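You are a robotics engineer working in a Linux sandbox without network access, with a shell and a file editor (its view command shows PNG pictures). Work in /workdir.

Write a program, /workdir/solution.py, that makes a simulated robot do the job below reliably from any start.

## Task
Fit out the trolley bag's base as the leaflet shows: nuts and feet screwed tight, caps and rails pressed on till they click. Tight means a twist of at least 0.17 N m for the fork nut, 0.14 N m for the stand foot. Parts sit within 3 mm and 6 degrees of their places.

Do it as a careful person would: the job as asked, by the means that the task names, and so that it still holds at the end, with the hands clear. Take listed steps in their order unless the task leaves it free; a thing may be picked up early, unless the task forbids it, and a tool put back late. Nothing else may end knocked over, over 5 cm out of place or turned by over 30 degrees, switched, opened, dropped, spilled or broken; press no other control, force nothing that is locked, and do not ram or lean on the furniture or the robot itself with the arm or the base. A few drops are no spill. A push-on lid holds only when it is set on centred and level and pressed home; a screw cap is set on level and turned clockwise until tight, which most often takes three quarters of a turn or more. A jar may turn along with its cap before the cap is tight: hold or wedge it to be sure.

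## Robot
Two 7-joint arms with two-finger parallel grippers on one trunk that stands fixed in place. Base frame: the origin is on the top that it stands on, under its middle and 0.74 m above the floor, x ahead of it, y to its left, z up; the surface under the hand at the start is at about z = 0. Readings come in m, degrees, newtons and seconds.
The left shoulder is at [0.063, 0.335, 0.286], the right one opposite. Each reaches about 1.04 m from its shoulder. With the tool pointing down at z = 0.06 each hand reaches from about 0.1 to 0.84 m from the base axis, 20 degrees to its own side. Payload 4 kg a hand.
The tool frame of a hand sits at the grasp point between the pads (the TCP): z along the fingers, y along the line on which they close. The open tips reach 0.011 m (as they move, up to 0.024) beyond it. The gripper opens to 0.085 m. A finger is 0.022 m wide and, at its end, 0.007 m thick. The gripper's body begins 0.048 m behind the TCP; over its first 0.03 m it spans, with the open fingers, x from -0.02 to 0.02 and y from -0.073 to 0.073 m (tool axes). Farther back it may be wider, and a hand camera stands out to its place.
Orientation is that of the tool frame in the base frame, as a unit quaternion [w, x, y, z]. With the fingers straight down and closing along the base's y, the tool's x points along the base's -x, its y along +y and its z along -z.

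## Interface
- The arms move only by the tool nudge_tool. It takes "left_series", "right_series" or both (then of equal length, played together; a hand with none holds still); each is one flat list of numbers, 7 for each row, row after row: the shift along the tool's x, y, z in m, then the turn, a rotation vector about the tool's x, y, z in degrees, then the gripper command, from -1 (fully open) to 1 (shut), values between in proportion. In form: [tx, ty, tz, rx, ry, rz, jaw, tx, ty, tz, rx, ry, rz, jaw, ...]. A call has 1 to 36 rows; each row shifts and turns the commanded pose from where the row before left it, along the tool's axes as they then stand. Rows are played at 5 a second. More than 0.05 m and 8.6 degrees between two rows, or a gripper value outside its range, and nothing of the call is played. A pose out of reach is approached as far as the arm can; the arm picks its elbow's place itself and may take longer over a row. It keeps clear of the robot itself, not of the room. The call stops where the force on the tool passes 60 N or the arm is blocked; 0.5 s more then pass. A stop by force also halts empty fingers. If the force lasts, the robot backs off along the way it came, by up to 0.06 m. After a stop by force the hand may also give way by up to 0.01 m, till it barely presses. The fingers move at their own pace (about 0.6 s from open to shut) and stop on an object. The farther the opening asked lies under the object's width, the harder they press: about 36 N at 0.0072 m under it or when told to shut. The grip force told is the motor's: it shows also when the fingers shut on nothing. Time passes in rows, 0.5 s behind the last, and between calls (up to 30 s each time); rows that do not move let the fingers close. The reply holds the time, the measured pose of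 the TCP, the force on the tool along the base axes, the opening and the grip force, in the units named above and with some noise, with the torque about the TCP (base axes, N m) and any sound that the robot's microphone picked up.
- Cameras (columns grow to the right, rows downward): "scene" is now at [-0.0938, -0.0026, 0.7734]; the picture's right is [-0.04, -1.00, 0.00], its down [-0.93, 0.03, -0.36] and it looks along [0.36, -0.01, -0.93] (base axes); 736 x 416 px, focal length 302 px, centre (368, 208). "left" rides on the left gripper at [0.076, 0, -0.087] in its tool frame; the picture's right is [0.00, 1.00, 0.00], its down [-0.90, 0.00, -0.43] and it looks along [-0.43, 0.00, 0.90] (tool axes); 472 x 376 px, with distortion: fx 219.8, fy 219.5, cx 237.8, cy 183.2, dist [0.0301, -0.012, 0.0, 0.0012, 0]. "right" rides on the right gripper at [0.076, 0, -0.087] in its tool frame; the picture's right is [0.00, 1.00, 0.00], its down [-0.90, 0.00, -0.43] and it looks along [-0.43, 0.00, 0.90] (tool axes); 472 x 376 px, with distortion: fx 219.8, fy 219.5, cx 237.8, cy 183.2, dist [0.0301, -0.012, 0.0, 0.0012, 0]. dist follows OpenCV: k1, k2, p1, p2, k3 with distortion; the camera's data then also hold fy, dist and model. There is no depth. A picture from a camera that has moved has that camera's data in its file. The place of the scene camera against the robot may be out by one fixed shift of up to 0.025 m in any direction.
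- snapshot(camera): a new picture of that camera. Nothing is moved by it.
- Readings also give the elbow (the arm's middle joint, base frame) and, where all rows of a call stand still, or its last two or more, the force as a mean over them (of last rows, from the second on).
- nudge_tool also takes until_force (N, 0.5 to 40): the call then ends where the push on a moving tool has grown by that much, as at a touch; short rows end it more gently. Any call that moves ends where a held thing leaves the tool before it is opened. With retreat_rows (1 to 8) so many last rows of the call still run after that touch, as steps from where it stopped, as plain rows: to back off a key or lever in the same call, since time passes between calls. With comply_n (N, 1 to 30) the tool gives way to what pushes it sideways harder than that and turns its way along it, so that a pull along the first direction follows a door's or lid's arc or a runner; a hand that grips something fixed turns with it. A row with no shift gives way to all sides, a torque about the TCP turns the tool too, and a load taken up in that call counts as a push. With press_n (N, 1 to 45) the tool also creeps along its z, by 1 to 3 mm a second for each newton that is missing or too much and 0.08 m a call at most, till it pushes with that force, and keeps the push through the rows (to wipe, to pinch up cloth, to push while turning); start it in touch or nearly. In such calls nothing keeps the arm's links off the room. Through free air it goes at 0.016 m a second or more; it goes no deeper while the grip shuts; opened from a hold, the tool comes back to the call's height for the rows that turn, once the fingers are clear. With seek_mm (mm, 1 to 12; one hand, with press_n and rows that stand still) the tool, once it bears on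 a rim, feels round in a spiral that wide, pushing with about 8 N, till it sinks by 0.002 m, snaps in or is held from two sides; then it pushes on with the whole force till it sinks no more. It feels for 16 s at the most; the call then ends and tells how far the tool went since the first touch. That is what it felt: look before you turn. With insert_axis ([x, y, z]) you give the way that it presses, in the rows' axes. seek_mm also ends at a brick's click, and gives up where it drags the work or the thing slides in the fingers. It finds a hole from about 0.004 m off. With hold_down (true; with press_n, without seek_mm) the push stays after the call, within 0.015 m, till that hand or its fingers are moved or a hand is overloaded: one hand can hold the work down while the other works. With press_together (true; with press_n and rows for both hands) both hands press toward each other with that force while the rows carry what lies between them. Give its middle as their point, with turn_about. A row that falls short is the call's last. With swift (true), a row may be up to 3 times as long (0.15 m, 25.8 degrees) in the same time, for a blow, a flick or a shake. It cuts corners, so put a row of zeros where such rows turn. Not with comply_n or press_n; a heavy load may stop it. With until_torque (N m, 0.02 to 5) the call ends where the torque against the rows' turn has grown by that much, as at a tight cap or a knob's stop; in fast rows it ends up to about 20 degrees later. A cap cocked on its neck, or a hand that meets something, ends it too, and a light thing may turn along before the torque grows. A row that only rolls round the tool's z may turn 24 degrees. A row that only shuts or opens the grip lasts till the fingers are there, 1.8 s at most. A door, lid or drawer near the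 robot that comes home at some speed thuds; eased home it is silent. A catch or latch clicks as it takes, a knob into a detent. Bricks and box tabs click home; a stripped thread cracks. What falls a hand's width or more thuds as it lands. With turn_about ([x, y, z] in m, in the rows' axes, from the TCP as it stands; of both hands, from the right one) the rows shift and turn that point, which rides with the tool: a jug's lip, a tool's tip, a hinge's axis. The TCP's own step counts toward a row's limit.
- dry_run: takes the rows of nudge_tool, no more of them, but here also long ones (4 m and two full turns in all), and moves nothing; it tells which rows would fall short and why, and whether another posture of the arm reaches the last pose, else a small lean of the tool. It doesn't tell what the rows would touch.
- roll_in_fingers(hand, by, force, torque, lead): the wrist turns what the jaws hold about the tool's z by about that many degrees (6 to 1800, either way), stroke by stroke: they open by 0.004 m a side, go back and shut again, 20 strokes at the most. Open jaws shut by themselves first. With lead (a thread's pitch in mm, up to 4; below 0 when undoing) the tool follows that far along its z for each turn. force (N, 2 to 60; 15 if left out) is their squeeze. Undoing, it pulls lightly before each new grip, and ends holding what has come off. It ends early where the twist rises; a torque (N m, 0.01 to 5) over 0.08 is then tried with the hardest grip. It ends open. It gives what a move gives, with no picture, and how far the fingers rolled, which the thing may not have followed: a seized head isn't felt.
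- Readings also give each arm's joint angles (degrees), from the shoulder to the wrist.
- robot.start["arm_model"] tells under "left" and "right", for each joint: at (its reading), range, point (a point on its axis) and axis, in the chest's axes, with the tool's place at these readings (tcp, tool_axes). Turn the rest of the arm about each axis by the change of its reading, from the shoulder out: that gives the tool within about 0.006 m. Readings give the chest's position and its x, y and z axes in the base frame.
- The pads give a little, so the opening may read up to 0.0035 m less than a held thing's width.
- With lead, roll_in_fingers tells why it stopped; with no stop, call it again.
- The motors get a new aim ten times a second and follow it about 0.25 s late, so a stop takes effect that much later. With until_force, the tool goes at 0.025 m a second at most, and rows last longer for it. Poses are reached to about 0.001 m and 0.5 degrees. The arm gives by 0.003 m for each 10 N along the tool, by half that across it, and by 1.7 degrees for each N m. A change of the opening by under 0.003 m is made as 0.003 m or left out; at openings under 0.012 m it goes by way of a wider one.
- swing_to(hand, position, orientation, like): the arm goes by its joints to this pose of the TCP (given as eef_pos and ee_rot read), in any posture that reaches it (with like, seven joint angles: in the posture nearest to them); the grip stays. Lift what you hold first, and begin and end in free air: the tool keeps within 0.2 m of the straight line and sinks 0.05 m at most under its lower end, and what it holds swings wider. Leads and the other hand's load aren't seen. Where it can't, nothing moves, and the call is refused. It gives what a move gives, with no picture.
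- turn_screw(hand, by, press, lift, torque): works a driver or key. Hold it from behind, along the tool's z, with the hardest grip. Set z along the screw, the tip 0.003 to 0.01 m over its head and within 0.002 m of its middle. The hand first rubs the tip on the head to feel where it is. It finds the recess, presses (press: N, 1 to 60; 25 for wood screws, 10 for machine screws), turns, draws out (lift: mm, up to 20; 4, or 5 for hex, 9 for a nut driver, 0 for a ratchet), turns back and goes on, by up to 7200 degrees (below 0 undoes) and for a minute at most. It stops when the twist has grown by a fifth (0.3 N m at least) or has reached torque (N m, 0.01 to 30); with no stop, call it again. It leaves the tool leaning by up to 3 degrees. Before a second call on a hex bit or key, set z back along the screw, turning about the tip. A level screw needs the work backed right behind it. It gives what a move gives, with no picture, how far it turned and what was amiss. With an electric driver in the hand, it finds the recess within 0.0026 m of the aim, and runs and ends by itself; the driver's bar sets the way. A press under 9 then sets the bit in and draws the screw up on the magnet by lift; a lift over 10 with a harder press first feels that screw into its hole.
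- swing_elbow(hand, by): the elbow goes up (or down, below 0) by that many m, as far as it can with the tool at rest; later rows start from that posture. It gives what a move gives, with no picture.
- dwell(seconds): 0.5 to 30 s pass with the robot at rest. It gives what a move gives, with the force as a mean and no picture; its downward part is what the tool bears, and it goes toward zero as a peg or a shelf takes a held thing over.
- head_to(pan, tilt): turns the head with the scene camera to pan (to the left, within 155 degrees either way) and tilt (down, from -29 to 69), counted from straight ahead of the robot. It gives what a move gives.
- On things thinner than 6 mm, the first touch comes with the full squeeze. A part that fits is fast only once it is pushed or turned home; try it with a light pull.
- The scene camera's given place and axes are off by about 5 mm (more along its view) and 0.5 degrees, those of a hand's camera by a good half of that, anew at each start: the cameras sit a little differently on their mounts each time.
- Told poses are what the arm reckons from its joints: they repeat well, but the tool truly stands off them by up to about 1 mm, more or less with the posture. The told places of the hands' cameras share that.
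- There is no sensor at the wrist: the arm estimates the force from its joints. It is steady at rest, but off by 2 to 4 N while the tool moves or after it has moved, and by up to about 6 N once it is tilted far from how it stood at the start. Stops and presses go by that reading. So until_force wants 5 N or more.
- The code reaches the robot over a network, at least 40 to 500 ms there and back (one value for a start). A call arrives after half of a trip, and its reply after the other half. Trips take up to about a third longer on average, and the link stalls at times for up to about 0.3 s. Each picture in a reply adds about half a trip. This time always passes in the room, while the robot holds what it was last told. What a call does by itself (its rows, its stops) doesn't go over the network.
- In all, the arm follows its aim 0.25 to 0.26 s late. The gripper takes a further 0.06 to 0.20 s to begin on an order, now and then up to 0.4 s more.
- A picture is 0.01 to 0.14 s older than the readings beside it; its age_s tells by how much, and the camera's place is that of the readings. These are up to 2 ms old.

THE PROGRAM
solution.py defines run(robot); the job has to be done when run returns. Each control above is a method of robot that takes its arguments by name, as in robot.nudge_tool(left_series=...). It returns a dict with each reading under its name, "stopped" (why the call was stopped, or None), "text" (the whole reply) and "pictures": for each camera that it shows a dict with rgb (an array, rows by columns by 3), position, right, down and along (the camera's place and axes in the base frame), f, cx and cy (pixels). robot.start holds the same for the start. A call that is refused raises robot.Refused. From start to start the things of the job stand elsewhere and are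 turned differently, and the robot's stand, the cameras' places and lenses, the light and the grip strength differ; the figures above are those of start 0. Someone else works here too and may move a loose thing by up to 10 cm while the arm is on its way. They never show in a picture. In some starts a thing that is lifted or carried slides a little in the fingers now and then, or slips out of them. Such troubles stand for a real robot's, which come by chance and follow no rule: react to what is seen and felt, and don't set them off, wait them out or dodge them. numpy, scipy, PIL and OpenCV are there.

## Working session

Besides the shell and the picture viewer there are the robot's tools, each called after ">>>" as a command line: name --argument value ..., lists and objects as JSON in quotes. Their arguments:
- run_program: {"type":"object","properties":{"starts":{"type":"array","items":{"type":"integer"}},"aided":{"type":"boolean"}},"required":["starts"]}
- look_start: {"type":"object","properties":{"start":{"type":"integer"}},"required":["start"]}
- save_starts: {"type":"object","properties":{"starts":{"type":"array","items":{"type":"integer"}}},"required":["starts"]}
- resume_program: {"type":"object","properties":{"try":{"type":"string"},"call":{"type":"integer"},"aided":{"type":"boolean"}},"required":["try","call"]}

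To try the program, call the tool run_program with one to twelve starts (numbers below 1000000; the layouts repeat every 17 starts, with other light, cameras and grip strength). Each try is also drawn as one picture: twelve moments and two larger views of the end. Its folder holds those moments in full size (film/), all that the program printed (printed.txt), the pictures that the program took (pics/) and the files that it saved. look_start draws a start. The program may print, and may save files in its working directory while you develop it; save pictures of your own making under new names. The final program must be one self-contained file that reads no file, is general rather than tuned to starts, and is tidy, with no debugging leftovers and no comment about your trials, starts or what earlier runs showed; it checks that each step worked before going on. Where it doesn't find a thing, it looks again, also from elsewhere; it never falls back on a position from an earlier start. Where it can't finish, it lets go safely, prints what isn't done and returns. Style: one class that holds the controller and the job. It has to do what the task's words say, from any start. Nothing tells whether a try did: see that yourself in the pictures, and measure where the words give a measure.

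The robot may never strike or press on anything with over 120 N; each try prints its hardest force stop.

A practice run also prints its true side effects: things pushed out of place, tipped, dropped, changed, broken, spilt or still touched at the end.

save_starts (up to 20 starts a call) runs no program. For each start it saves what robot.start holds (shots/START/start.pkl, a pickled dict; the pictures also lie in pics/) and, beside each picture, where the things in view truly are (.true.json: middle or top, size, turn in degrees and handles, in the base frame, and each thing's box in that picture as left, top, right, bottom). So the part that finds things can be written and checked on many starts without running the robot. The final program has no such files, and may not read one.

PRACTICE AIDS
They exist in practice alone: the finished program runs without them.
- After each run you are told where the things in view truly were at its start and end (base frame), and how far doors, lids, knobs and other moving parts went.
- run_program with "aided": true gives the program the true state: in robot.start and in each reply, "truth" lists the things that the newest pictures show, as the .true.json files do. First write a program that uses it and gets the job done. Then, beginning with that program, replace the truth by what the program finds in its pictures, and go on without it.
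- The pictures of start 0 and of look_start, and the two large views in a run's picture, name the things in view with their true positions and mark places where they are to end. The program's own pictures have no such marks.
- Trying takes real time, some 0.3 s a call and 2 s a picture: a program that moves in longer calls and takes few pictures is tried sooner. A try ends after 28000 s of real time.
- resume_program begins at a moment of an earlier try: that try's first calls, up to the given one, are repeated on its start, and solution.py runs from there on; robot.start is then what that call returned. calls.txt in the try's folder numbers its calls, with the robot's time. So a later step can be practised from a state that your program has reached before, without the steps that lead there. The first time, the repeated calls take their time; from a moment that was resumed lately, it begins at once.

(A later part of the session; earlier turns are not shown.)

```bash
cd /workdir && cat src/j_fit.py src/z_run.py; cat dev/dbg.py dev/full.py
```

```text
    # ------------------------------------------------------------ taking and setting down

    def take(self, slot, plan):
        """Looks closely at the part and grips it; returns the plan as it then stands, or None if that came to nothing."""
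        hand, near, wide = plan.pick.hand, plan.pick.tool @ shift(z=-APPROACH), max(0.05, plan.pick.opening)
        self.failures.append(plan.pick.tool)
        self.lift(hand)
        self.grip(hand, wide if self.hand_has_room(near, wide, self.obstacles(), 0.005) else plan.pick.opening)
        views = [self.overlook(hand, near, plan.pick.joints)]
        self.study(views)
        if plan.part not in self.parts or not self.hand_has_room(near, self.jaws[hand], self.obstacles(), MM):
            return None
        self.descend(hand, near)
        self.study(views + [self.look(hand)], closely=True)
        plan = self.plan(slot, plan)
        if not plan:
            return None
        self.slide(hand, plan.pick.tool @ shift(z=-APPROACH), opening=plan.pick.opening)
        if self.reach_in(hand, plan.pick.tool):
            missed = (inverse(self.aims[hand]) @ plan.pick.tool)[:3, 3] * (1, 0, 1)
            self.grip(hand, 0)
            if -0.0045 < self.width(hand) - plan.grasp.width < 0.003:
                self.parts.remove(plan.part)
                self.held = Bag(kind=slot.kind, hand=hand, width=plan.grasp.width, in_hand=pose_of(missed) @ inverse(plan.grasp.pose))
                self.lift(hand)
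                self.failures.pop()
                return plan
        plan.part.grain = np.inf
        self.let_go(hand, plan.pick.opening)
        return None

    def reach_in(self, hand, tool):
        """Feels its way to the pose; returns whether it got there."""
        return any(self.feel(hand, tool) < 1.5 * MM for _ in range(2))

    def let_go(self, hand, opening):
        self.held = None
        self.grip(hand, opening)
        self.slide(hand, self.aims[hand] @ shift(z=-APPROACH), 0.015)

    def grasp_held(self):
        return Bag(pose=inverse(self.held.in_hand), width=self.held.width)

    def set_down(self, rests):
        """Sets the held part down in a free place, on the first of the rests that allows it."""
        held, hand = self.held, self.held.hand
        self.lift(hand)
        for rest in rests:
            stage = self.staging(held.kind, hand, self.grasp_held(), rest, start=self.joints(hand))
            if stage:
                self.travel(hand, self.raised(hand, stage.tool), stage.joints)
                self.sight_held(self.look(hand))
                self.descend(hand, moved(stage.tool, Z * 0.025))
                any(self.feel(hand, stage.tool) < 2 * MM for _ in range(2))
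                return self.leave(rest, stage.opening)
        raise Stuck(f"there is no room to set down the {held.kind.name}")

    def leave(self, rest, opening):
        """Lets go of the held part where it is."""
        held = self.held
        pose = settled(held.kind, rest, self.tool(held.hand) @ held.in_hand, self.pan)
        self.parts.append(Bag(kind=held.kind, pose=pose, rest=rest, cradle=None, share=1, grain=np.inf, visited=False))
        self.suspect(pose[:3, 3])
        self.let_go(held.hand, opening)

    # ------------------------------------------------------------ fitting

    def aim(self, slot, views):
        """The tool's pose that puts the held part into the slot, as these views show the slot."""
        held, pan = self.held, self.sight_pan(slot, views)
        tools = (levelled(pan) if slot.way[2] == 0 else pan) @ slot.pose @ held.kind.twins @ inverse(held.in_hand)
        return min(tools, key=lambda tool: apart(tool, self.tool(held.hand))[1])

    def gauge(self, tool):
        """Touches the held part down on the pan, with the tool turned so, to learn just how it lies between the fingers."""
        held, hand = self.held, self.held.hand
        load = carry(held.in_hand, held.kind.skin)
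        for place in sorted(carry(self.pan, GAUGE_PLACES), key=lambda place: np.linalg.norm(place - tool[:3, 3])):
            probe = pose_of(place - Z * (load @ tool[2, :3]).min(), tool[:3, :3])
            if (self.has_room(carry(probe, self.outline(hand)), self.things() + [(STUDS, self.pan)], 0.004)
                    and self.posture(hand, probe, held.width, self.joints(hand), 60)):
                break
        else:
            return
        self.descend(hand, moved(probe, Z * 0.01))
        if self.feel(hand, moved(probe, -Z * 0.005), 0.002) > MM:
            self.note_touchdown()
            self.sight_held(self.look(hand), grounded=True)
            self.note_touchdown()
        self.lift(hand)

    def note_touchdown(self):
        tool = self.tool(self.held.hand)
        pose = tool @ self.held.in_hand
        self.held.in_hand = inverse(tool) @ moved(pose, Z * (PAN_TOP - carry(pose, self.held.kind.shape.corners)[:, 2].min()))

    def line_up(self, slot, views):
        """Brings the held part before the slot and looks at both; returns the tool's pose for the part's place."""
        hand, level = self.held.hand, slot.way[2] == 0
        if level:
            self.lift(hand)
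            self.gauge(self.aim(slot, views))
        if level or len(views) == 1:
            self.descend(hand, moved(self.before(slot, self.aim(slot, views)), -self.way(slot) * 0.003))
        views[1:] = [self.look(hand)]
        if not level:
            self.sight_held(views[1])
        return self.aim(slot, views)

    def mount(self, slot):
        """Brings the held part into the slot, trying round about where it doesn't go in at once, and makes it fast."""
        hand = self.held.hand
        place = self.placing(slot, hand, self.grasp_held(), self.joints(hand), lean_limit=3)
        if not place:
            raise Stuck(f"the {slot.kind.name} can't be brought to its place as it is held")
        self.failures.append(place.tool)
        views = [self.overlook(hand, self.before(slot, place.tool), place.joints)]
        self.sight_held(views[0])
        spiral = SPIRAL * STRIDES.get(slot.kind, (0.8, 0.8))
        for offsets in spiral[:, None] if slot.kind is AXLE_CAP else (spiral[:4], spiral):
            aim = self.line_up(slot, views)
            self.log("aim", aim[:3, 3] * 1000)  #D
            for offset in offsets:
                goal = moved(aim, offset @ [np.cross(aim[:3, 1], self.way(slot)), aim[:3, 1]])
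                self.slide(hand, self.before(slot, goal), 0.01)
                if self.drive_home(slot, hand, goal, views):
                    self.failures.pop()
                    return self.finish(slot, hand, place.opening)
                self.slide(hand, self.before(slot, goal), 0.01)
            if slot.kind is AXLE_CAP:
                self.push_pin_back(slot, hand, aim)
        raise Stuck(f"the {slot.kind.name} doesn't go into its place")

    def drive_home(self, slot, hand, goal, views):
        """Pushes the held part in along its way; returns whether it has caught on."""
        clicks = self.clicks
        short = self.feel(hand, moved(goal, self.way(slot) * 0.002), 0.003) - 0.002
        self.log("short", short)  #D
        if short > slot.caught:
            return False
        if slot.kind in (RAIL, HANDLE_CAP):
            for force in (13, 19, 27):
                if self.clicks == clicks:
                    self.press(hand, force)
            return self.clicks > clicks
        if slot.kind is AXLE_CAP:
            pin = slot.hosts[0]
            pushed_out = self.standoff(pin, self.sight_pan(pin, views), [self.look(hand)])
            self.log("pushed", pushed_out)  #D
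            pin.done = pushed_out is not None and pushed_out < 0.0058
            return pin.done
        return True

    def push_pin_back(self, slot, hand, goal):
        """Pushes the axle pin, which the held cap has driven out, home again with the cap's back."""
        outside = moved(goal, self.way(slot) * 0.098)
        if not (self.has_room(carry(outside, self.outline(hand)), self.obstacles(), 0.004)
                and self.posture(hand, outside, self.held.width, self.joints(hand), 60)):
            raise Stuck("the axle cap has driven the pin out")
        self.lift(hand)
        self.descend(hand, outside)
        self.feel(hand, moved(goal, self.way(slot) * 0.065), 0.004)
        self.slide(hand, outside)
        slot.hosts[0].done = True

    def screw(self, slot, hand):
        """Turns the part till it is tight; returns whether it got so."""
        self.held = None
        for _ in range(5):
            reply = self.call("roll_in_fingers", hand=hand, by=1080, force=15, torque=TIGHT[slot.kind], lead=1.0)
            self.aims[hand] = self.tool(hand)
            if reply["stopped"]:
                return "twist" in reply["stopped"]
        return False

    def come_to(self, slot, accesses):
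        """Takes the best of the accesses to a mounted part, as far as a close look; returns it with the pan's pose and the views."""
        accesses = [access for access in accesses if access]
        if not accesses:
            raise Stuck(f"no hand gets at the {slot.kind.name}")
        access = min(accesses, key=lambda access: access.cost + 3 * (other_hand(access.hand) not in self.parked))
        hand, on_pan = access.hand, inverse(self.pan) @ access.tool
        self.lift(hand)
        self.grip(hand, access.opening)
        views = [self.overlook(hand, access.tool @ shift(z=-APPROACH), access.joints)]
        self.descend(hand, self.sight_pan(slot, views) @ on_pan @ shift(z=-APPROACH))
        views.append(self.look(hand))
        pan = self.sight_pan(slot, views)
        access.tool = pan @ on_pan
        return access, pan, views

    def squeeze(self, slot):
        """Snaps the axle cap on by pinching it against the pin's head; the opening tells whether it is on."""
        axle = self.pan @ shift(0.062, slot.side * 0.106, 0.035)
        options = [(abs(pitch) / 8, axle @ pointing_down(yaw, pitch) @ shift(z=-0.01)) for yaw in (0, 180) for pitch in (0, 20, -20)]
        access, _, _ = self.come_to(slot, [self.access(hand, options, 0.078, self.obstacles(), start=self.joints(hand))
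                                           for hand in HANDS])
        hand, clicks = access.hand, self.clicks
        self.slide(hand, access.tool @ shift(z=-APPROACH))
        if self.reach_in(hand, access.tool):
            for opening in (0.072, 0.061, 0.055):
                if self.clicks == clicks:
                    self.grip(hand, opening)
        span = self.width(hand)
        slot.done = self.clicks > clicks or abs(span - 0.0688) < 0.001
        self.log("confirm", span, slot.done)  #D
        self.let_go(hand, OPEN)
        if span < 0.066:
            self.miss(slot, [self.look(hand)])

    def finish(self, slot, hand, opening):
        """Makes the part fast where it needs more than a push, lets go and sees that it sits in its place."""
        slot.filled = True
        fast = self.screw(slot, hand) if slot.kind in TIGHT else True
        self.let_go(hand, opening)
        if slot.kind is AXLE_CAP:
            self.squeeze(slot)
        else:
            self.confirm(slot, hand, fast)

    def confirm(self, slot, hand, fast):
        views = [self.look(hand)]
        gap = self.standoff(slot, self.sight_pan(slot, views), views)
        self.log("confirm", gap, fast)  #D
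        slot.done = fast and gap is not None and gap < 0.004
        if gap is None:
            self.miss(slot, views)

    def miss(self, slot, views):
        """Notes that the slot's part isn't in it after all, and looks for it."""
        slot.filled = slot.done = False
        self.suspect(carry(self.pan, slot.pose[:3, 3]))
        self.study(views)

    def refit(self, slot):
        """Takes hold of a part that is in its slot but not home, and drives it home."""
        if slot.kind is AXLE_CAP:
            return self.squeeze(slot)
        grasps = [grasp for grasp in slot.kind.grasps if grasp.cost == 0]
        access, pan, views = self.come_to(slot, [self.placing(slot, hand, grasp, self.joints(hand))
                                                 for hand in HANDS for grasp in grasps])
        hand, gap = access.hand, self.standoff(slot, pan, views)
        if gap is None:
            return self.miss(slot, views)
        tool = moved(access.tool, -self.way(slot) * gap)
        self.slide(hand, tool @ shift(z=-APPROACH))
        if self.reach_in(hand, tool):
            self.grip(hand, 0)
            if self.drive_home(slot, hand, access.tool, views) or gap < MM:
                return self.finish(slot, hand, access.opening)
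        self.let_go(hand, access.opening)

    # ------------------------------------------------------------ the job

    def attempt(self, slot):
        if slot.filled:
            return self.refit(slot)
        self.search(slot.kind, 5 * (slot.tries % 4 == 0))
        plan = self.plan(slot)
        if not plan:
            known = any(part.kind is slot.kind for part in self.parts)
            self.forget(slot.kind)
            raise Stuck(f"no {slot.kind.name} can be taken" if known else f"no {slot.kind.name} is to be found")
        plan = self.take(slot, plan)
        if plan and plan.rest is None:
            self.mount(slot)
        elif plan:
            self.set_down([plan.rest])

    def make_safe(self):
        """Sets down what is held and draws the hands back from the work."""
        with contextlib.suppress(Stuck):
            if self.held:
                self.set_down(self.held.kind.rests)
        with contextlib.suppress(Stuck):
            if held := self.held:
                tool = self.tool(held.hand)
                self.feel(held.hand, moved(tool, -Z * carry(tool, self.outline(held.hand))[:, 2].min()))
                self.leave(held.kind.rests[0], min(OPEN, held.width + 0.012))
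        for hand in HANDS:
            with contextlib.suppress(Stuck):
                if not self.held and self.tool(hand)[2, 3] < TRAVEL_HEIGHT:
                    self.let_go(hand, min(OPEN, self.width(hand) + 0.008))

    def next_slot(self):
        return next((slot for slot in self.slots if not slot.done and slot.tries < 20 and all(host.done for host in slot.hosts)), None)

    def run(self):
        troubles = {}
        try:
            self.survey()
            while slot := self.next_slot():
                slot.tries += 1
                try:
                    self.attempt(slot)
                except Stuck as trouble:
                    self.log("trouble", trouble)  #D
                    troubles[slot] = trouble
                    self.make_safe()
        except Stuck as trouble:
            print("Stopped:", trouble)
        for hand in HANDS:
            with contextlib.suppress(Stuck):
                self.park(hand)
        for slot in self.slots:
            if not slot.done:
                side = "" if slot.kind.count == 1 else " on the left" if slot.side > 0 else " on the right"
                print(f"Not done: the {slot.kind.name}{side}; {troubles.get(slot, 'it is not fast in its place')}.")
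        if all(slot.done for slot in self.slots):
            print("All parts are fitted.")


def run(robot):
    Fitter(robot).run()


# ================================================================ debugging layer
import pickle, time, traceback, sys, os
np.set_printoptions(precision=2, suppress=True, linewidth=200)
cv2.setNumThreads(1)
NAME = {k.name: k for k in KINDS}; NAME['trolley wheel'] = WHEEL
def mm(v): return (np.asarray(v) * 1000).round(1)
def mid(p): return carry(p.pose, p.kind.shape.middle)
def desc(p): return f"{p.kind.name}{(mid(p)*1000).round().astype(int)}z{p.pose[2,2]:.2f} s{getattr(p,'score',0):.0f} e{p.share:.2f} g{p.grain*1000:.1f}"
def sname(s): return s.kind.name + ' ' + 'LR'[s.side < 0]
class Pick(pickle.Pickler):
    def persistent_id(s, o):
        if isinstance(o, Bag):
            for k in KINDS:
                if o is k: return ('kind', k.name)
            return ('bag', id(o), vars(o)) if False else None
        return None
    def reducer_override(s, o):
        if isinstance(o, Bag): return dict, (), None, None, iter([('__bag__', 1)] + list(vars(o).items()))
        return NotImplemented
class Unpick(pickle.Unpickler):
    def persistent_load(s, pid): return NAME[pid[1]]
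def rebag(o, memo):
    if id(o) in memo: return memo[id(o)]
    if isinstance(o, dict):
        if '__bag__' in o:
            b = memo[id(o)] = Bag()
            for k, v in o.items():
                if k != '__bag__': setattr(b, k, rebag(v, memo))
            return b
        return {k: rebag(v, memo) for k, v in o.items()}
    if isinstance(o, list): return [rebag(v, memo) for v in o]
    return o
def load_state(path): return rebag(Unpick(open(path, 'rb')).load(), {})
class Dbg(Fitter):
    SKIP = ('robot', 'out', 'tape', 'truth', 'quiet')
    def __init__(s, robot, state=None, quiet=False):
        s.quiet = quiet; s.out = sys.stdout if quiet else open('log.txt', 'w', buffering=1); s.tape = None if quiet else open('tape.pkl', 'wb'); s.truth = []
        if state:
            vars(s).update(load_state(state)); s.robot = robot
            s.state.update({k: v for k, v in robot.start.items() if k != 'pictures'})
            s.survey = lambda: None
            if not hasattr(s, 'aims'): s.aims = {h: s.tool(h) for h in HANDS}
        else:
            s.n = 0; super().__init__(robot)
            if s.tape: pickle.dump(robot.start, open('start.pkl', 'wb'))
    def dump(s):
        if s.quiet: return
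        d = {k: v for k, v in vars(s).items() if k not in s.SKIP and not callable(v)}
        d['state'] = {k: v for k, v in s.state.items() if k != 'pictures'}
        Pick(open(f'state_{s.n}.pkl', 'wb')).dump(d)
    def log(s, *a): print(f"   [{s.n}]", *[f'{x:.4f}' if isinstance(x, float) else x for x in a], file=s.out)
    def call(s, control, **a):
        robot = s.robot
        class Tap:
            Refused = robot.Refused
            def __getattr__(_, name):
                def go(**k):
                    t0 = s.state['time_s']
                    try: r = getattr(robot, name)(**k)
                    except robot.Refused as e:
                        s.log('REFUSED', name, str(e)[:200])
                        if s.tape: pickle.dump((s.n, name, k, str(e)), s.tape); s.tape.flush()
                        raise
                    s.n += 1; s.note(name, k, r, t0); return r
                return go
        s.robot = Tap()
        try: return super().call(control, **a)
        finally: s.robot = robot
    def note(s, name, k, r, t0):
        if s.tape:
            pics = {c: {**p, 'rgb': cv2.imencode('.png', np.asarray(p['rgb']))[1]} for c, p in r.get('pictures', {}).items()}
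            pickle.dump((s.n, name, k, {**r, 'pictures': pics}), s.tape); s.tape.flush()
        if 'truth' in r: s.truth = r['truth']
        h = k.get('hand') or ('left' if 'left_series' in k else 'right' if 'right_series' in k else None)
        extra = {a: b for a, b in k.items() if a not in ('hand', 'left_series', 'right_series', 'position', 'orientation', 'like')}
        line = f"{s.n} t{r.get('time_s', 0):.0f} {name} {extra or ''}"
        if h and h + '_eef_pos' in r:
            T = pose_of(r[h + '_eef_pos'], Rotation.from_quat(np.roll(r[h + '_ee_rot'], -1)).as_matrix())
            line += f" {h[0]}{mm(T[:3,3])} l{lean_of(T):.0f} y{heading(T[:3,1]):.0f} w{r[h+'_gripper_width']*1000:.1f} F{np.round(r[h+'_force']).astype(int)}"
            if name == 'swing_to': line += f" dq{np.abs(np.array(r[h+'_joint angles'])-s.joints(h)).max():.0f} off{np.abs(np.array(r[h+'_joint angles'])-k['like']).max():.0f}"
        if s.held and 'truth' in r and h == s.held.hand and h + '_eef_pos' in r:
            c = [t for t in s.truth if NAME.get(t['name']) is s.held.kind]; p = carry(T @ s.held.in_hand, s.held.kind.shape.middle)
            if c: t = min(c, key=lambda t: np.linalg.norm(t['centre'] - p)); line += f" H{mm((t['centre'] - p) @ T[:3,:3])}t{t['tilt']}"
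        line += ''.join(' ' + l.upper() for l in r.get('text', '').split('\n') if l.startswith('heard'))
        if r.get('stopped'): line += ' STOP ' + r['stopped'].replace('the force on the tool changed by as much as was asked', 'touch')[:170]
        if name == 'roll_in_fingers': line += ' // ' + ' '.join(l for l in r['text'].split('\n') if 'roll' in l)[:200]
        print(line, file=s.out)
    def true_near(s, kind, p):
        c = [t for t in s.truth if NAME.get(t['name']) is kind]
        if not c: return ''
        t = min(c, key=lambda t: np.linalg.norm(t['centre'] - p))
        return f"true-est {mm(t['centre'] - p)} yaw{t['yaw']} tilt{t['tilt']}"
    def survey(s):
        super().survey(); s.log('PAN', mm(s.pan[:3, 3]), heading(s.pan[:3, 0]), 'cpu', time.process_time())
        for p in s.parts: s.log('  part', desc(p))
    def attempt(s, slot):
        slot.tries -= 1; s.dump(); slot.tries += 1
        print(f"=== [{s.n}] t{s.state['time_s']:.0f} cpu{time.process_time():.0f} {sname(slot)} try {slot.tries}", file=s.out)
        super().attempt(slot)
    def plan(s, slot, earlier=None):
        p = super().plan(slot, earlier)
        s.log('again' if earlier else 'plan', p and f"{p.pick.hand} {desc(p.part)} cost{p.cost:.1f} lean{lean_of(p.pick.tool):.0f} w{p.grasp.width*1000:.0f} open{p.pick.opening*1000:.0f} rest {p.rest}")
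        return p
    def study(s, views, closely=False):
        old = list(s.parts); super().study(views, closely)
        for p in old:
            if p not in s.parts: s.log('  -', desc(p))
        for p in s.parts:
            if p not in old and old: s.log('  +', desc(p), s.true_near(p.kind, mid(p)))
    def take(s, slot, plan):
        ok = super().take(slot, plan); s.log('take', bool(ok)); return ok
    def sight_held(s, view, grounded=False):
        h = s.held; old = h.in_hand; super().sight_held(view, grounded); p = h.in_hand
        s.log('  held' if apart(old, p)[0] < .002 and apart(old, p)[1] < 2.5 else '  SLID', mm(twist_between(old, p)[:3]), np.degrees(twist_between(old, p)[3:]), s.true_near(h.kind, carry(s.tool(h.hand) @ p, h.kind.shape.middle)))
    def sight_pan(s, slot, views):
        old = s.pan; p = super().sight_pan(slot, views)
        s.log('  pan', mm(p[:3, 3]), np.degrees(rotation_vector(p))); return p
    def confirm(s, slot, *a):
        super().confirm(slot, *a); s.log('DONE' if slot.done else 'NOT DONE', sname(slot), s.true_near(slot.kind, carry(s.pan @ slot.pose, slot.kind.shape.middle)))
def guarded(f, job):
    try: job()
    except Exception: f.log(traceback.format_exc()); print(traceback.format_exc()[-120:])
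    f.log('END cpu', time.process_time()); print(f"t{f.state['time_s']:.0f} cpu{time.process_time():.0f}")
class Run(Dbg):
    def next_slot(s):
        if os.path.exists('/workdir/stop') or s.state['time_s'] > LIMIT: return None
        for x in s.slots:
            if x.tries >= TRIES: x.tries = 99
        return super().next_slot()
LIMIT, TRIES = 3300, 10
def run(robot):
    f = Run(robot); import builtins; P = builtins.print; globals()['print'] = lambda *a, **k: P(*a, **{'file': f.out, **k})
    guarded(f, f.run); P(''.join('+' if x.done else '-' for x in f.slots), round(f.state['time_s']))
```

```bash
cd /workdir && ls; ls runs* tries* 2>/dev/null | tail -20; cat lg.sh; cat dev/replay.py dev/pp.py; cat bad.py
```

```text
bad.py
dev
ed.py
lay.py
lg.sh
mk.sh
mont.py
ms.py
pics
runs
shots
solution.py
src
start0
tab.py
v
019_start10
019_start14
019_start2
019_start3
019_start5
019_start6
019_start7
019_start9
020_start18
020_start20
020_start21
020_start25
020_start26
020_start27
020_start28
020_start29
020_start30
020_start31
020_start32
020_start33
#!/bin/sh
# lg.sh run [from [to]]: the log in short; with a range of calls, in full
if [ -z "$2" ]; then grep -E '===|plan|take F|short|trouble|DONE|HEARD|REFUSED|pushed|SLID|Error|END|STOP [^s]|STOP stopped[^:]*: [^t]' runs/$1/log.txt | sed -E 's/ s[0-9]+ e/ e/; s/^ +//' | cut -c1-${W:-150}
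else awk -v a=$2 -v b=${3:-99999} '{n=$0; gsub(/^[ =]*\[?/,"",n); n=n+0; if(n>=a&&n<=b)print}' runs/$1/log.txt | grep -v ' snapshot ' | sed -E 's/nudge_tool//; s/^ +//; s/; the commanded pose.*//; s/stopped in row/row/; s/ \((left|right) hand\)//' | cut -c1-${W:-170}; fi
"""exec this: f=replay(run, n) gives a Dbg at state n whose robot answers from the tape."""
import sys,pickle,glob,json,os
src=''.join(open(f).read() for f in sorted(glob.glob('/workdir/src/[a-y]_*.py')))+open('/workdir/dev/dbg.py').read()
exec(compile(src,'core','exec'))
from PIL import Image
def tape(run):
    f=open(f'/workdir/runs/{run}/tape.pkl','rb'); out=[]
    try:
        while True: out.append(pickle.load(f))
    except Exception: return out
class End(Exception): pass
class Tape:
    class Refused(Exception): pass
    def __init__(s,run,n,until=None):
        s.t=[e for e in tape(run) if e[0]>n or (e[0]==n and isinstance(e[3],str))]; s.until=until
        s.start={} if n else pickle.load(open(f'/workdir/runs/{run}/start.pkl','rb'))
    def __getattr__(s,name):
        def go(**k):
            if not s.t: raise End('tape ends')
            n,nm,kk,r=s.t.pop(0)
            if s.until and n>s.until: raise End(n)
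            if nm!=name: raise End(f'diverged at {n}: {name} against {nm}')
            if isinstance(r,str): raise s.Refused(r)
            return {**r,'pictures':{c:{**p,'rgb':cv2.imdecode(p['rgb'],-1)} for c,p in r['pictures'].items()}}
        return go
def replay(run,n,until=None,cls=None):
    return (cls or Dbg)(Tape(run,n,until),f'/workdir/runs/{run}/state_{n}.pkl' if n else None,quiet=True)
def states(run): return sorted(int(f.split('_')[-1][:-4]) for f in glob.glob(f'/workdir/runs/{run}/state_*.pkl'))
def view_at(f,run,n,look=True,T=None):
    """The picture of call n as f would take it, with the readings of that moment."""
    T=T or tape(run)
    for m,nm,k,r in T:
        if m<n and not isinstance(r,str): f.state.update(r)
        if m==n and not isinstance(r,str):
            old=f.robot; f.robot=Tape.__new__(Tape); f.robot.t=[(m,nm,k,r)]; f.robot.until=None; f.n=n-1
            v=(f.look if look else f.shoot)(k['camera']); f.robot=old; v.rgb=v.image.astype(np.uint8); return v
def overlay(v,items,scale=4,pad=12,size=None,gamma=0.7,others=(),frame=None):
    E=[seen_edges(s,p,v,others) for s,p in items]
    allp=np.vstack([project(v,carry(p,s.corners)) for s,p in (frame or items)])
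    lo=np.maximum(allp.min(0)-pad,0).astype(int); hi=np.minimum(allp.max(0)+pad,v.image.shape[1::-1]).astype(int)
    if size: scale=size/max(hi-lo)
    crop=(255*(v.image[lo[1]:hi[1],lo[0]:hi[0]]/255.)**gamma).astype(np.uint8)
    im=cv2.resize(crop,None,fx=scale,fy=scale,interpolation=cv2.INTER_CUBIC)
    for k,e in enumerate(E):
        for q,o in zip(e.pixels,e.outline):
            a=(q-lo+0.5)*scale-0.5
            cv2.circle(im,tuple(np.round(a).astype(int)),1,[(0,255,0),(0,255,255),(255,255,0),(255,0,255)][k%4],-1)
    return im
def tile(ims,cols,out='/workdir/v/a.png'):
    w=max(i.shape[1] for i in ims);h=max(i.shape[0] for i in ims)
    M=np.zeros((h*((len(ims)+cols-1)//cols),w*cols,3),np.uint8)
    for k,i in enumerate(ims): M[(k//cols)*h:(k//cols)*h+i.shape[0],(k%cols)*w:(k%cols)*w+i.shape[1]]=i
    Image.fromarray(M).save(out)
"""pp.py run n n ...: the pictures of these calls (or the next ones), tiled into v/a.png"""
import sys,glob,cv2,numpy as np,pickle
def tape(run):
    f=open(f'/workdir/runs/{run}/tape.pkl','rb'); out=[]
    try:
        while True: out.append(pickle.load(f))
    except Exception: return out
ims=[]
for a in sys.argv[1:]:
    if '_' in a: run=a; T=[e for e in tape(run) if e[1]=='snapshot']; continue
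    e=next(e for e in T if e[0]>=int(a)); im=cv2.imdecode(list(e[3]['pictures'].values())[0]['rgb'],-1)[...,::-1]; im=(255*(im/255)**.75).astype(np.uint8)
    if im.shape[1]>500: im=cv2.resize(im,None,fx=472/736,fy=472/736)
    cv2.putText(im,f'{run[-7:]} {e[0]}',(4,14),0,.45,(0,255,255),1); ims.append(im)
cols=min(len(ims),3 if len(ims)!=4 else 2); M=np.zeros((376*((len(ims)+cols-1)//cols),472*cols,3),np.uint8)
for k,i in enumerate(ims): M[k//cols*376:k//cols*376+i.shape[0],k%cols*472:k%cols*472+i.shape[1]]=i
cv2.imwrite('/workdir/v/a.png',M)
"""bad.py runprefix [kind]: one line for each attempt of slots that took more than one"""
import sys,glob,re,collections
for d in sorted(glob.glob(f'/workdir/runs/{sys.argv[1]}*'),key=lambda d:int(d.split('start')[1])):
    try: L=open(d+'/log.txt').read()
    except Exception: continue
    A=collections.OrderedDict()
    for blk in L.split('=== ')[1:]:
        m=re.match(r'\[(\d+)\] t(\d+) cpu\d+ (.*) try',blk); ev=[]
        for l in blk.split('\n')[1:]:
            if p:=re.search(r'plan (l|r)\w+ .*lean(\d+) .*rest (.*)',l): ev.append(p[1]+(p[2] if int(p[2])>3 else '')+('' if p[3]=='None' else ' stage'))
            elif 'plan None' in l: ev.append('noplan')
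            elif 'take False' in l: ev.append('notake')
            elif p:=re.search(r'short (\S+)',l): ev.append(f's{float(p[1])*1000:.0f}')
            elif p:=re.search(r'trouble (.*)',l): ev.append('T:'+re.sub(r'^the \w+ \w+ ','',p[1])[:22])
            elif p:=re.search(r'confirm (\S+) (\S+)',l): ev.append('c'+(f'{float(p[1])*1000:.0f}' if p[1]!='None' else 'N')+('' if p[2]=='True' else '!fast'))
            elif 'SLID' in l: ev.append('slid')
            elif 'HEARD' in l: ev.append(l.split('HEARD: ')[1].split()[0].lower())
            elif 'NOT DONE' in l: ev.append('NO')
            elif 'REFUSED' in l: ev.append('refused')
            elif 'Error' in l: ev.append(l[:60])
            elif re.search(r'STOP (?!the twist|stopped in row \d+ \(\w+ hand\): touch)',l): ev.append('STOP')
        A.setdefault(m[3],[]).append(f'[{m[1]}]'+' '.join(ev))
    out=[f'   {k}: '+' '.join(v) for k,v in A.items() if (len(sys.argv)>2 and sys.argv[2] in k) or (len(sys.argv)==2 and (re.search(r'T:|NO|notake|noplan|STOP|Error|thud|crack|refused',' '.join(v)) or len(re.findall(r' s-?\d',' '.join(v)))>1))]
    if out: print(d.split('/')[-1]); print('\n'.join(out))
```

```bash
cd /workdir && python3 bad.py 020 | cut -c1-700
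```

```text
020_start20
   fork nut R: [91]l8 stage STOP T:slipped out of the fin [104]l23 stage notake [108]l8 stage [125]l s7 c0
   stand foot R: [341]l48 stage refused refused T:finds no clear way refused refused refused refused [360]l23 stage notake [364]l48 stage refused refused T:finds no clear way refused refused refused refused refused [382]l48 stage refused refused T:finds no clear way refused refused refused refused [412]l23 stage notake [416]l47 stage thud T:slipped out of the fin [427]l47 stage slid [451]l s4 c0
   skid rail R: [510]l7 stage [531]l notake [536]l15 stage [556]l15 stage refused refused refused [583]l notake [590]l7 stage refused refused refused refused refused refused refused refused refused [610]l notake [617]l15 stage thud T:slipped out of the fin [632]noplan T:no skid rail can be ta [637]noplan T:no skid rail can be ta
020_start21
   wheel fork R: [45]l notake [58]l notake [62]l s1 c0
   fork nut R: [125]l30 stage refused [145]l s7 c0
   axle pin R: [234]l notake [237]l16 slid s44 s44 s44 s44 s45 s44 s44 s45 s44 s45 s44 s45 s45 s45 s44 s44 T:doesn't go into its pl [324]l7 notake [328]l s-0 c-0
   skid rail R: [516]noplan T:no skid rail can be ta [518]l s2 snap c0
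020_start25
   stand foot R: [320]noplan T:no stand foot can be t [320]noplan T:no stand foot can be t [324]noplan T:no stand foot can be t [327]l51 stage notake [336]l34 stage slid [354]r40 stage refused [375]r s5 c0
   handle cap R: [488]l notake [492]l45 stage slid [512]l s1 snap c0
020_start26
   fork nut R: [90]r30 stage refused refused refused refused refused [111]r notake [117]r21 stage [136]r s15 s-1 c-1!fast NO [169]s-1 c-1!fast NO [188]s-1 c-1!fast NO [207]s6 c-1!fast NO [226]s-1 c0!fast NO [245]s8 STOP c-1!fast NO [263]s-2 c-1!fast NO
020_start27
   wheel R: [153]l s40 s-0 c0
   stand foot R: [322]r notake [329]r s5 c0
   grab handle L: [399]r12 stage notake [404]r12 stage [421]r s0 c-0
   handle cap R: [483]r15 stage notake [491]noplan T:no handle cap can be t [493]r15 stage notake [504]noplan T:no handle cap can be t [511]r8 stage notake [515]noplan T:no handle cap can be t [515]noplan T:no handle cap can be t [519]r15 stage [548]r notake [552]r s1 snap c0
020_start28
   wheel fork R: [46]r15 STOP T:slipped out of the fin [64]r stage [81]r s1 c-0
   fork nut R: [144]r30 stage thud T:slipped out of the fin [156]l11 stage s6 c0
   stand foot R: [385]l30 stage notake [389]l30 stage [406]l s6 c1
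   skid rail R: [450]noplan T:no skid rail can be ta [452]l10 s1 snap c-0
020_start29
   wheel fork R: [45]l T:doesn't get down to it [71]l s1 c0
   fork nut R: [116]r notake [121]l30 stage refused slid [149]l notake [153]l s6 c0
   wheel L: [193]l s41 s0 c0
   axle pin L: [235]l s15 s47 s-1 c0
   stand foot R: [406]r15 stage T:finds no clear way [420]r15 stage T:finds no clear way [434]r15 stage T:finds no clear way [448]r15 stage [469]r s5 c0
   skid rail R: [514]l4 stage [534]l stage notake [539]l stage notake [545]refused refused noplan T:no skid rail can be ta [556]l s2 snap c0
020_start30
   skid rail R: [378]l s9 s9 s9 s9 s9 s9 s9 s8 s9 s9 s9 s9 s9 s9 s9 s9 T:doesn't go into its pl [453]l s8 s8 s8 s8 s7 s7 s7 s7 s7 s7 s7 s7 s7 s7 s7 s7 T:doesn't go into its pl [527]l notake [533]r8 stage notake [563]noplan T:no skid rail can be ta [565]r8 stage s8 s8 s8 s8 s7 s7 s7 s7 s8 s7 s7 s7 s7 s7 s7 s7 T:doesn't go into its pl [640]r notake [646]r7 stage [667]r notake [672]r8 stage
020_start31
   wheel fork L: [25]l notake [32]l notake [36]l s0 c0
   wheel fork R: [56]l s18 s15 s11 s11 s8 s8 s7 s8 s7 s7 s8 s7 s8 s8 s7 s8 T:doesn't go into its pl [130]l notake [134]l s-1 c-0
   fork nut R: [177]l38 notake [184]l45 stage [204]l notake [208]l45 stage refused [238]l s7 c0
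   axle cap L: [351]l s-0 s-2 snap c69
   grab handle L: [552]r s13 s14 s-0 c0
020_start32
   fork nut R: [91]r15 stage STOP T:slipped out of the fin [103]r16 slid s16 s15 s15 s15 s15 s15 s15 s4 STOP c-1!fast NO [150]s-1 STOP c-1!fast NO [169]s-2 c-1!fast NO [188]s-2 c8!fast NO [207]s9 STOP c8!fast NO [224]s-1 c-1!fast NO [243]s0 c-1!fast NO [262]s-0 c-1!fast NO [281]s-2 c-0!fast NO
020_start33
   fork nut L: [67]l49 slid s6 STOP c0!fast NO [90]s1 c0
   fork nut R: [105]l43 stage notake [112]l30 stage notake [126]l30 stage notake [133]l25 stage notake [145]noplan T:no fork nut can be tak [147]l45 stage notake [158]noplan T:no fork nut can be tak [160]noplan T:no fork nut can be tak [170]l45 stage notake [182]noplan T:no fork nut can be tak
   wheel R: [204]l s40 s-0 c-0
   handle cap R: [563]r15 stage [590]r notake [594]r s1 snap c0
```

```bash
cd /workdir && f() { W=190 ./lg.sh $1 $2 $3 | grep -v 'pan \|standoff\|held share'; }; grep -n 'part fork nut\|fork nut' runs/020_start32/log.txt | head -30 | cut -c1-200
```

```text
35:   [25]   part fork nut[ 81 236   9]z1.00 s2157 e0.74 g1.4
37:   [25]   part fork nut[ 132 -201   16]z1.00 s1164 e0.79 g1.5
137:=== [67] t174 cpu29 fork nut L try 1
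138:   [67] plan left fork nut[ 132 -201   16]z1.00 s1164 e0.79 g1.5 cost2.0 lean0 w25 open41 rest None
148:   [74]   - fork nut[ 134 -200   17]z1.00 s761 e0.75 g1.5
151:   [74]   + fork nut[ 134 -200   18]z1.00 s1964 e0.80 g0.8 true-est [-1.2  0.1 -1. ] yaw107.0 tilt0
152:   [74] again left fork nut[ 134 -200   18]z1.00 s1964 e0.80 g0.8 cost3.5 lean0 w25 open41 rest None
185:   [91] DONE fork nut L true-est [-0.3 -0.4  0. ] yaw147.0 tilt0
186:=== [91] t383 cpu35 fork nut R try 1
187:   [91] plan right fork nut[ 81 236   9]z1.00 s2157 e0.74 g1.4 cost6.3 lean15 w25 open41 rest [-0. -0. -1.]
197:   [99]   - fork nut[ 81 237   8]z1.00 s682 e0.76 g1.4
199:   [99]   + fork nut[ 81 237   8]z1.00 s1620 e0.79 g0.8 true-est [-0.7  0.2 -0.3] yaw-49.0 tilt0
201:   [99] again right fork nut[ 81 237   8]z1.00 s1620 e0.79 g0.8 cost5.4 lean15 w25 open41 rest [-0. -0. -1.]
206:   [103] trouble the fork nut slipped out of the fingers
207:=== [103] t418 cpu43 fork nut R try 2
212:   [107]   + fork nut[113 212  10]z0.96 s624 e0.53 g1.0 true-est [ 0.3 -3.2 -1.9] yaw174.0 tilt180
213:   [107] plan right fork nut[113 212  10]z0.96 s624 e0.53 g1.0 cost5.9 lean16 w25 open37 rest None
222:   [113] again right fork nut[115 209  10]z0.96 s1553 e0.60 g1.0 cost6.4 lean16 w25 open37 rest None
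287:   [150] NOT DONE fork nut R true-est [-0.6  0.5  0. ] yaw44.0 tilt180
288:=== [150] t497 cpu48 fork nut R try 3
318:   [169] NOT DONE fork nut R true-est [-0.   0.6  0. ] yaw51.0 tilt180
319:=== [169] t833 cpu49 fork nut R try 4
349:   [188] NOT DONE fork nut R true-est [0.  0.8 0. ] yaw-129.0 tilt180
350:=== [188] t1173 cpu50 fork nut R try 5
380:   [207] NOT DONE fork nut R true-est [-0.9 -0.6  0. ] yaw136.0 tilt180
381:=== [207] t1536 cpu51 fork nut R try 6
409:   [224] NOT DONE fork nut R true-est [-0.4  0.3  0. ] yaw-151.0 tilt180
410:=== [224] t1704 cpu52 fork nut R try 7
440:   [243] NOT DONE fork nut R true-est [-0.  -0.4  0. ] yaw91.0 tilt180
441:=== [243] t2063 cpu54 fork nut R try 8
```

```bash
cd /workdir && f() { W=190 ./lg.sh $1 $2 $3 | grep -v 'pan \|standoff\|held share'; }; f 020_start32 91 135; python3 dev/pp.py 020_start32 96 99 104 107 110 113
```

```text
[91] confirm 0.0002 True
[91] DONE fork nut L true-est [-0.3 -0.4  0. ] yaw147.0 tilt0
=== [91] t383 cpu35 fork nut R try 1
[91] plan right fork nut[ 81 236   9]z1.00 s2157 e0.74 g1.4 cost6.3 lean15 w25 open41 rest [-0. -0. -1.]
92 t390   r[ 270.5 -580.2  330.2] l0 y150 w50.3 F[2 2 1]
93 t391   l[246.8 178.9 146.8] l0 y171 w41.1 F[0 3 2]
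94 t398 swing_to  l[269.6 580.1 329.8] l0 y30 w41.1 F[0 1 1] dq116 off6
95 t405 swing_to  r[ 37.5 206.3 147.9] l15 y-167 w50.3 F[ 1 -1  0] dq133 off1
[96]   + axle cap[216 378  26]z-0.00 s323 e0.79 g1.6 true-est [0.7 2.1 0. ] yaw180.0 tilt90
97 t407   r[ 85.9 217.8 147.5] l15 y-167 w50.3 F[0 1 0]
98 t408   r[ 86.3 217.5  81.8] l15 y-167 w50.3 F[1 1 1]
[99]   - fork nut[ 81 237   8]z1.00 s682 e0.76 g1.4
[99]   - stand foot[175 301  40]z1.00 s2338 e0.88 g1.5
[99]   + fork nut[ 81 237   8]z1.00 s1620 e0.79 g0.8 true-est [-0.7  0.2 -0.3] yaw-49.0 tilt0
[99]   + stand foot[175 301  40]z1.00 s4571 e0.85 g1.0 true-est [-0.1  0.6  0.3] yaw91.0 tilt0
[99] again right fork nut[ 81 237   8]z1.00 s1620 e0.79 g0.8 cost5.4 lean15 w25 open41 rest [-0. -0. -1.]
100 t412   r[ 85.7 218.2  80.8] l15 y-164 w41.1 F[0 1 0]
101 t416  {'until_force': 6} r[ 81.9 232.2  27.4] l15 y-164 w41.1 F[1 0 1]
102 t417   r[ 81.9 232.2  27.4] l15 y-164 w23.1 F[1 0 1]
103 t418   r[ 81.6 232.5 152.4] l15 y-164 w0.0 F[2 2 0] H[ 68.2 -22.8 111. ]t180 STOP row 5: the held thing left the tool
[103] trouble the fork nut slipped out of the fingers
=== [103] t418 cpu43 fork nut R try 2
105 t420   r[ 81.6 232.5 152.3] l15 y-164 w85.3 F[2 1 0]
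106 t423 swing_to  r[ 90.4 197.  175.7] l35 y-180 w85.3 F[1 1 1] dq35 off5
[107]   + fork nut[113 212  10]z0.96 s624 e0.53 g1.0 true-est [ 0.3 -3.2 -1.9] yaw174.0 tilt180
[107] plan right fork nut[113 212  10]z0.96 s624 e0.53 g1.0 cost5.9 lean16 w25 open37 rest None
108 t426   r[ 90.2 197.3 175.5] l35 y-180 w50.3 F[1 1 1]
109 t430 swing_to  r[ 66.4 168.5 152.5] l16 y-120 w50.3 F[0 0 1] dq54 off1
111 t432   r[ 91.7 210.9 153.4] l16 y-120 w50.3 F[0 0 0]
112 t434   r[ 90.9 210.8  85.9] l16 y-120 w50.3 F[1 1 1]
[113]   - handle cap[131 423  17]z-0.00 s136 e0.54 g1.7
[113]   + handle cap[129 409  16]z1.00 s704 e0.75 g1.4 true-est [-0.3  1.7 -0.2] yaw102.0 tilt0
[113] again right fork nut[115 209  10]z0.96 s1553 e0.60 g1.0 cost6.4 lean16 w25 open37 rest None
114 t438   r[ 94.1 203.4  85.2] l16 y-107 w37.1 F[0 2 0]
115 t441  {'until_force': 6} r[109.5 206.7  31.2] l16 y-107 w37.1 F[-1  0  2]
116 t442   r[109.3 206.4  32. ] l16 y-107 w24.8 F[ 0 -1  0]
117 t444   r[108.7 207.2 156.6] l16 y-107 w23.1 F[1 1 0] H[-1.3  0.2  2.2]t177
[117] take True
118 t446 swing_to  r[272.2   5.4 156.4] l0 y-120 w23.1 F[0 2 0] dq35 off1 H[-1.3  0.1  3.4]t165
[119]   SLID [0.  0.  3.5] [ 0.    0.03 -0.  ] true-est [-1.2  0.6  0.1] yaw177.0 tilt165
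120 t448   r[246.  -37.8 159.9] l0 y-120 w23.1 F[ 1  1 -1] H[-1.2 -0.2  0.4]t165
121 t450   r[245.9 -37.7  98.9] l0 y-120 w23.1 F[1 0 2] H[-1.1 -0.2 -0.6]t165
[122]   held [0.  0.  1.1] [ 0.    0.02 -0.  ] true-est [-0.9  0.8  0.7] yaw176.0 tilt165
[122] aim [246.29 -37.85  78.65]
123 t451   r[245.8 -37.7  95.9] l0 y-120 w23.1 F[0 0 1] H[-1.  -0.3 -1.7]t165
124 t452  {'until_force': 6} r[246.7 -37.6  94.4] l0 y-120 w23.1 F[0 1 2] H[-0.9 -0.3 -1.2]t166 STOP row 3: touch
[124] short 0.0157
125 t453   r[246.4 -37.8  96.6] l0 y-120 w23.1 F[0 1 0] H[-0.8 -0.6 -1. ]t166
126 t454   r[247.3 -37.5  96.3] l0 y-120 w23.1 F[0 1 1] H[-1.4  0.1 -1.3]t166
127 t455  {'until_force': 6} r[247.4 -37.8  93.9] l0 y-120 w23.1 F[0 0 1] H[-0.7 -0.6 -1.7]t168 STOP row 3: touch
[127] short 0.0152
128 t456   r[247.5 -37.8  97.3] l0 y-120 w23.1 F[0 0 0] H[-0.8 -0.5 -1.3]t168
129 t457   r[245.  -37.5  96.9] l0 y-120 w23.1 F[0 0 0] H[-1.1 -0.  -0.7]t168
130 t458  {'until_force': 6} r[245.5 -37.4  94. ] l0 y-120 w23.1 F[0 0 1] H[-0.6 -0.2 -1.6]t169 STOP row 3: touch
[130] short 0.0153
131 t459   r[245.1 -37.3  97.5] l0 y-120 w23.1 F[1 1 1] H[-1.5 -0.5 -1.1]t169
132 t460   r[246.7 -39.4  96.9] l0 y-120 w23.1 F[1 1 1] H[-0.7  0.  -1.7]t169
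133 t461  {'until_force': 6} r[247.1 -39.1  93.6] l0 y-120 w23.1 F[ 1  0 -1] H[-1.4 -0.4 -1. ]t170 STOP row 4: touch
[133] short 0.0149
134 t462   r[247.  -39.2  96.6] l0 y-120 w23.1 F[0 0 0] H[-1.   0.2 -2. ]t170
[135]   held [0.  0.  0.1] [-0.   -0.06 -0.  ] true-est [-0.9  0.4  1.1] yaw176.0 tilt170
[135] aim [245.81 -37.83  78.58]
```

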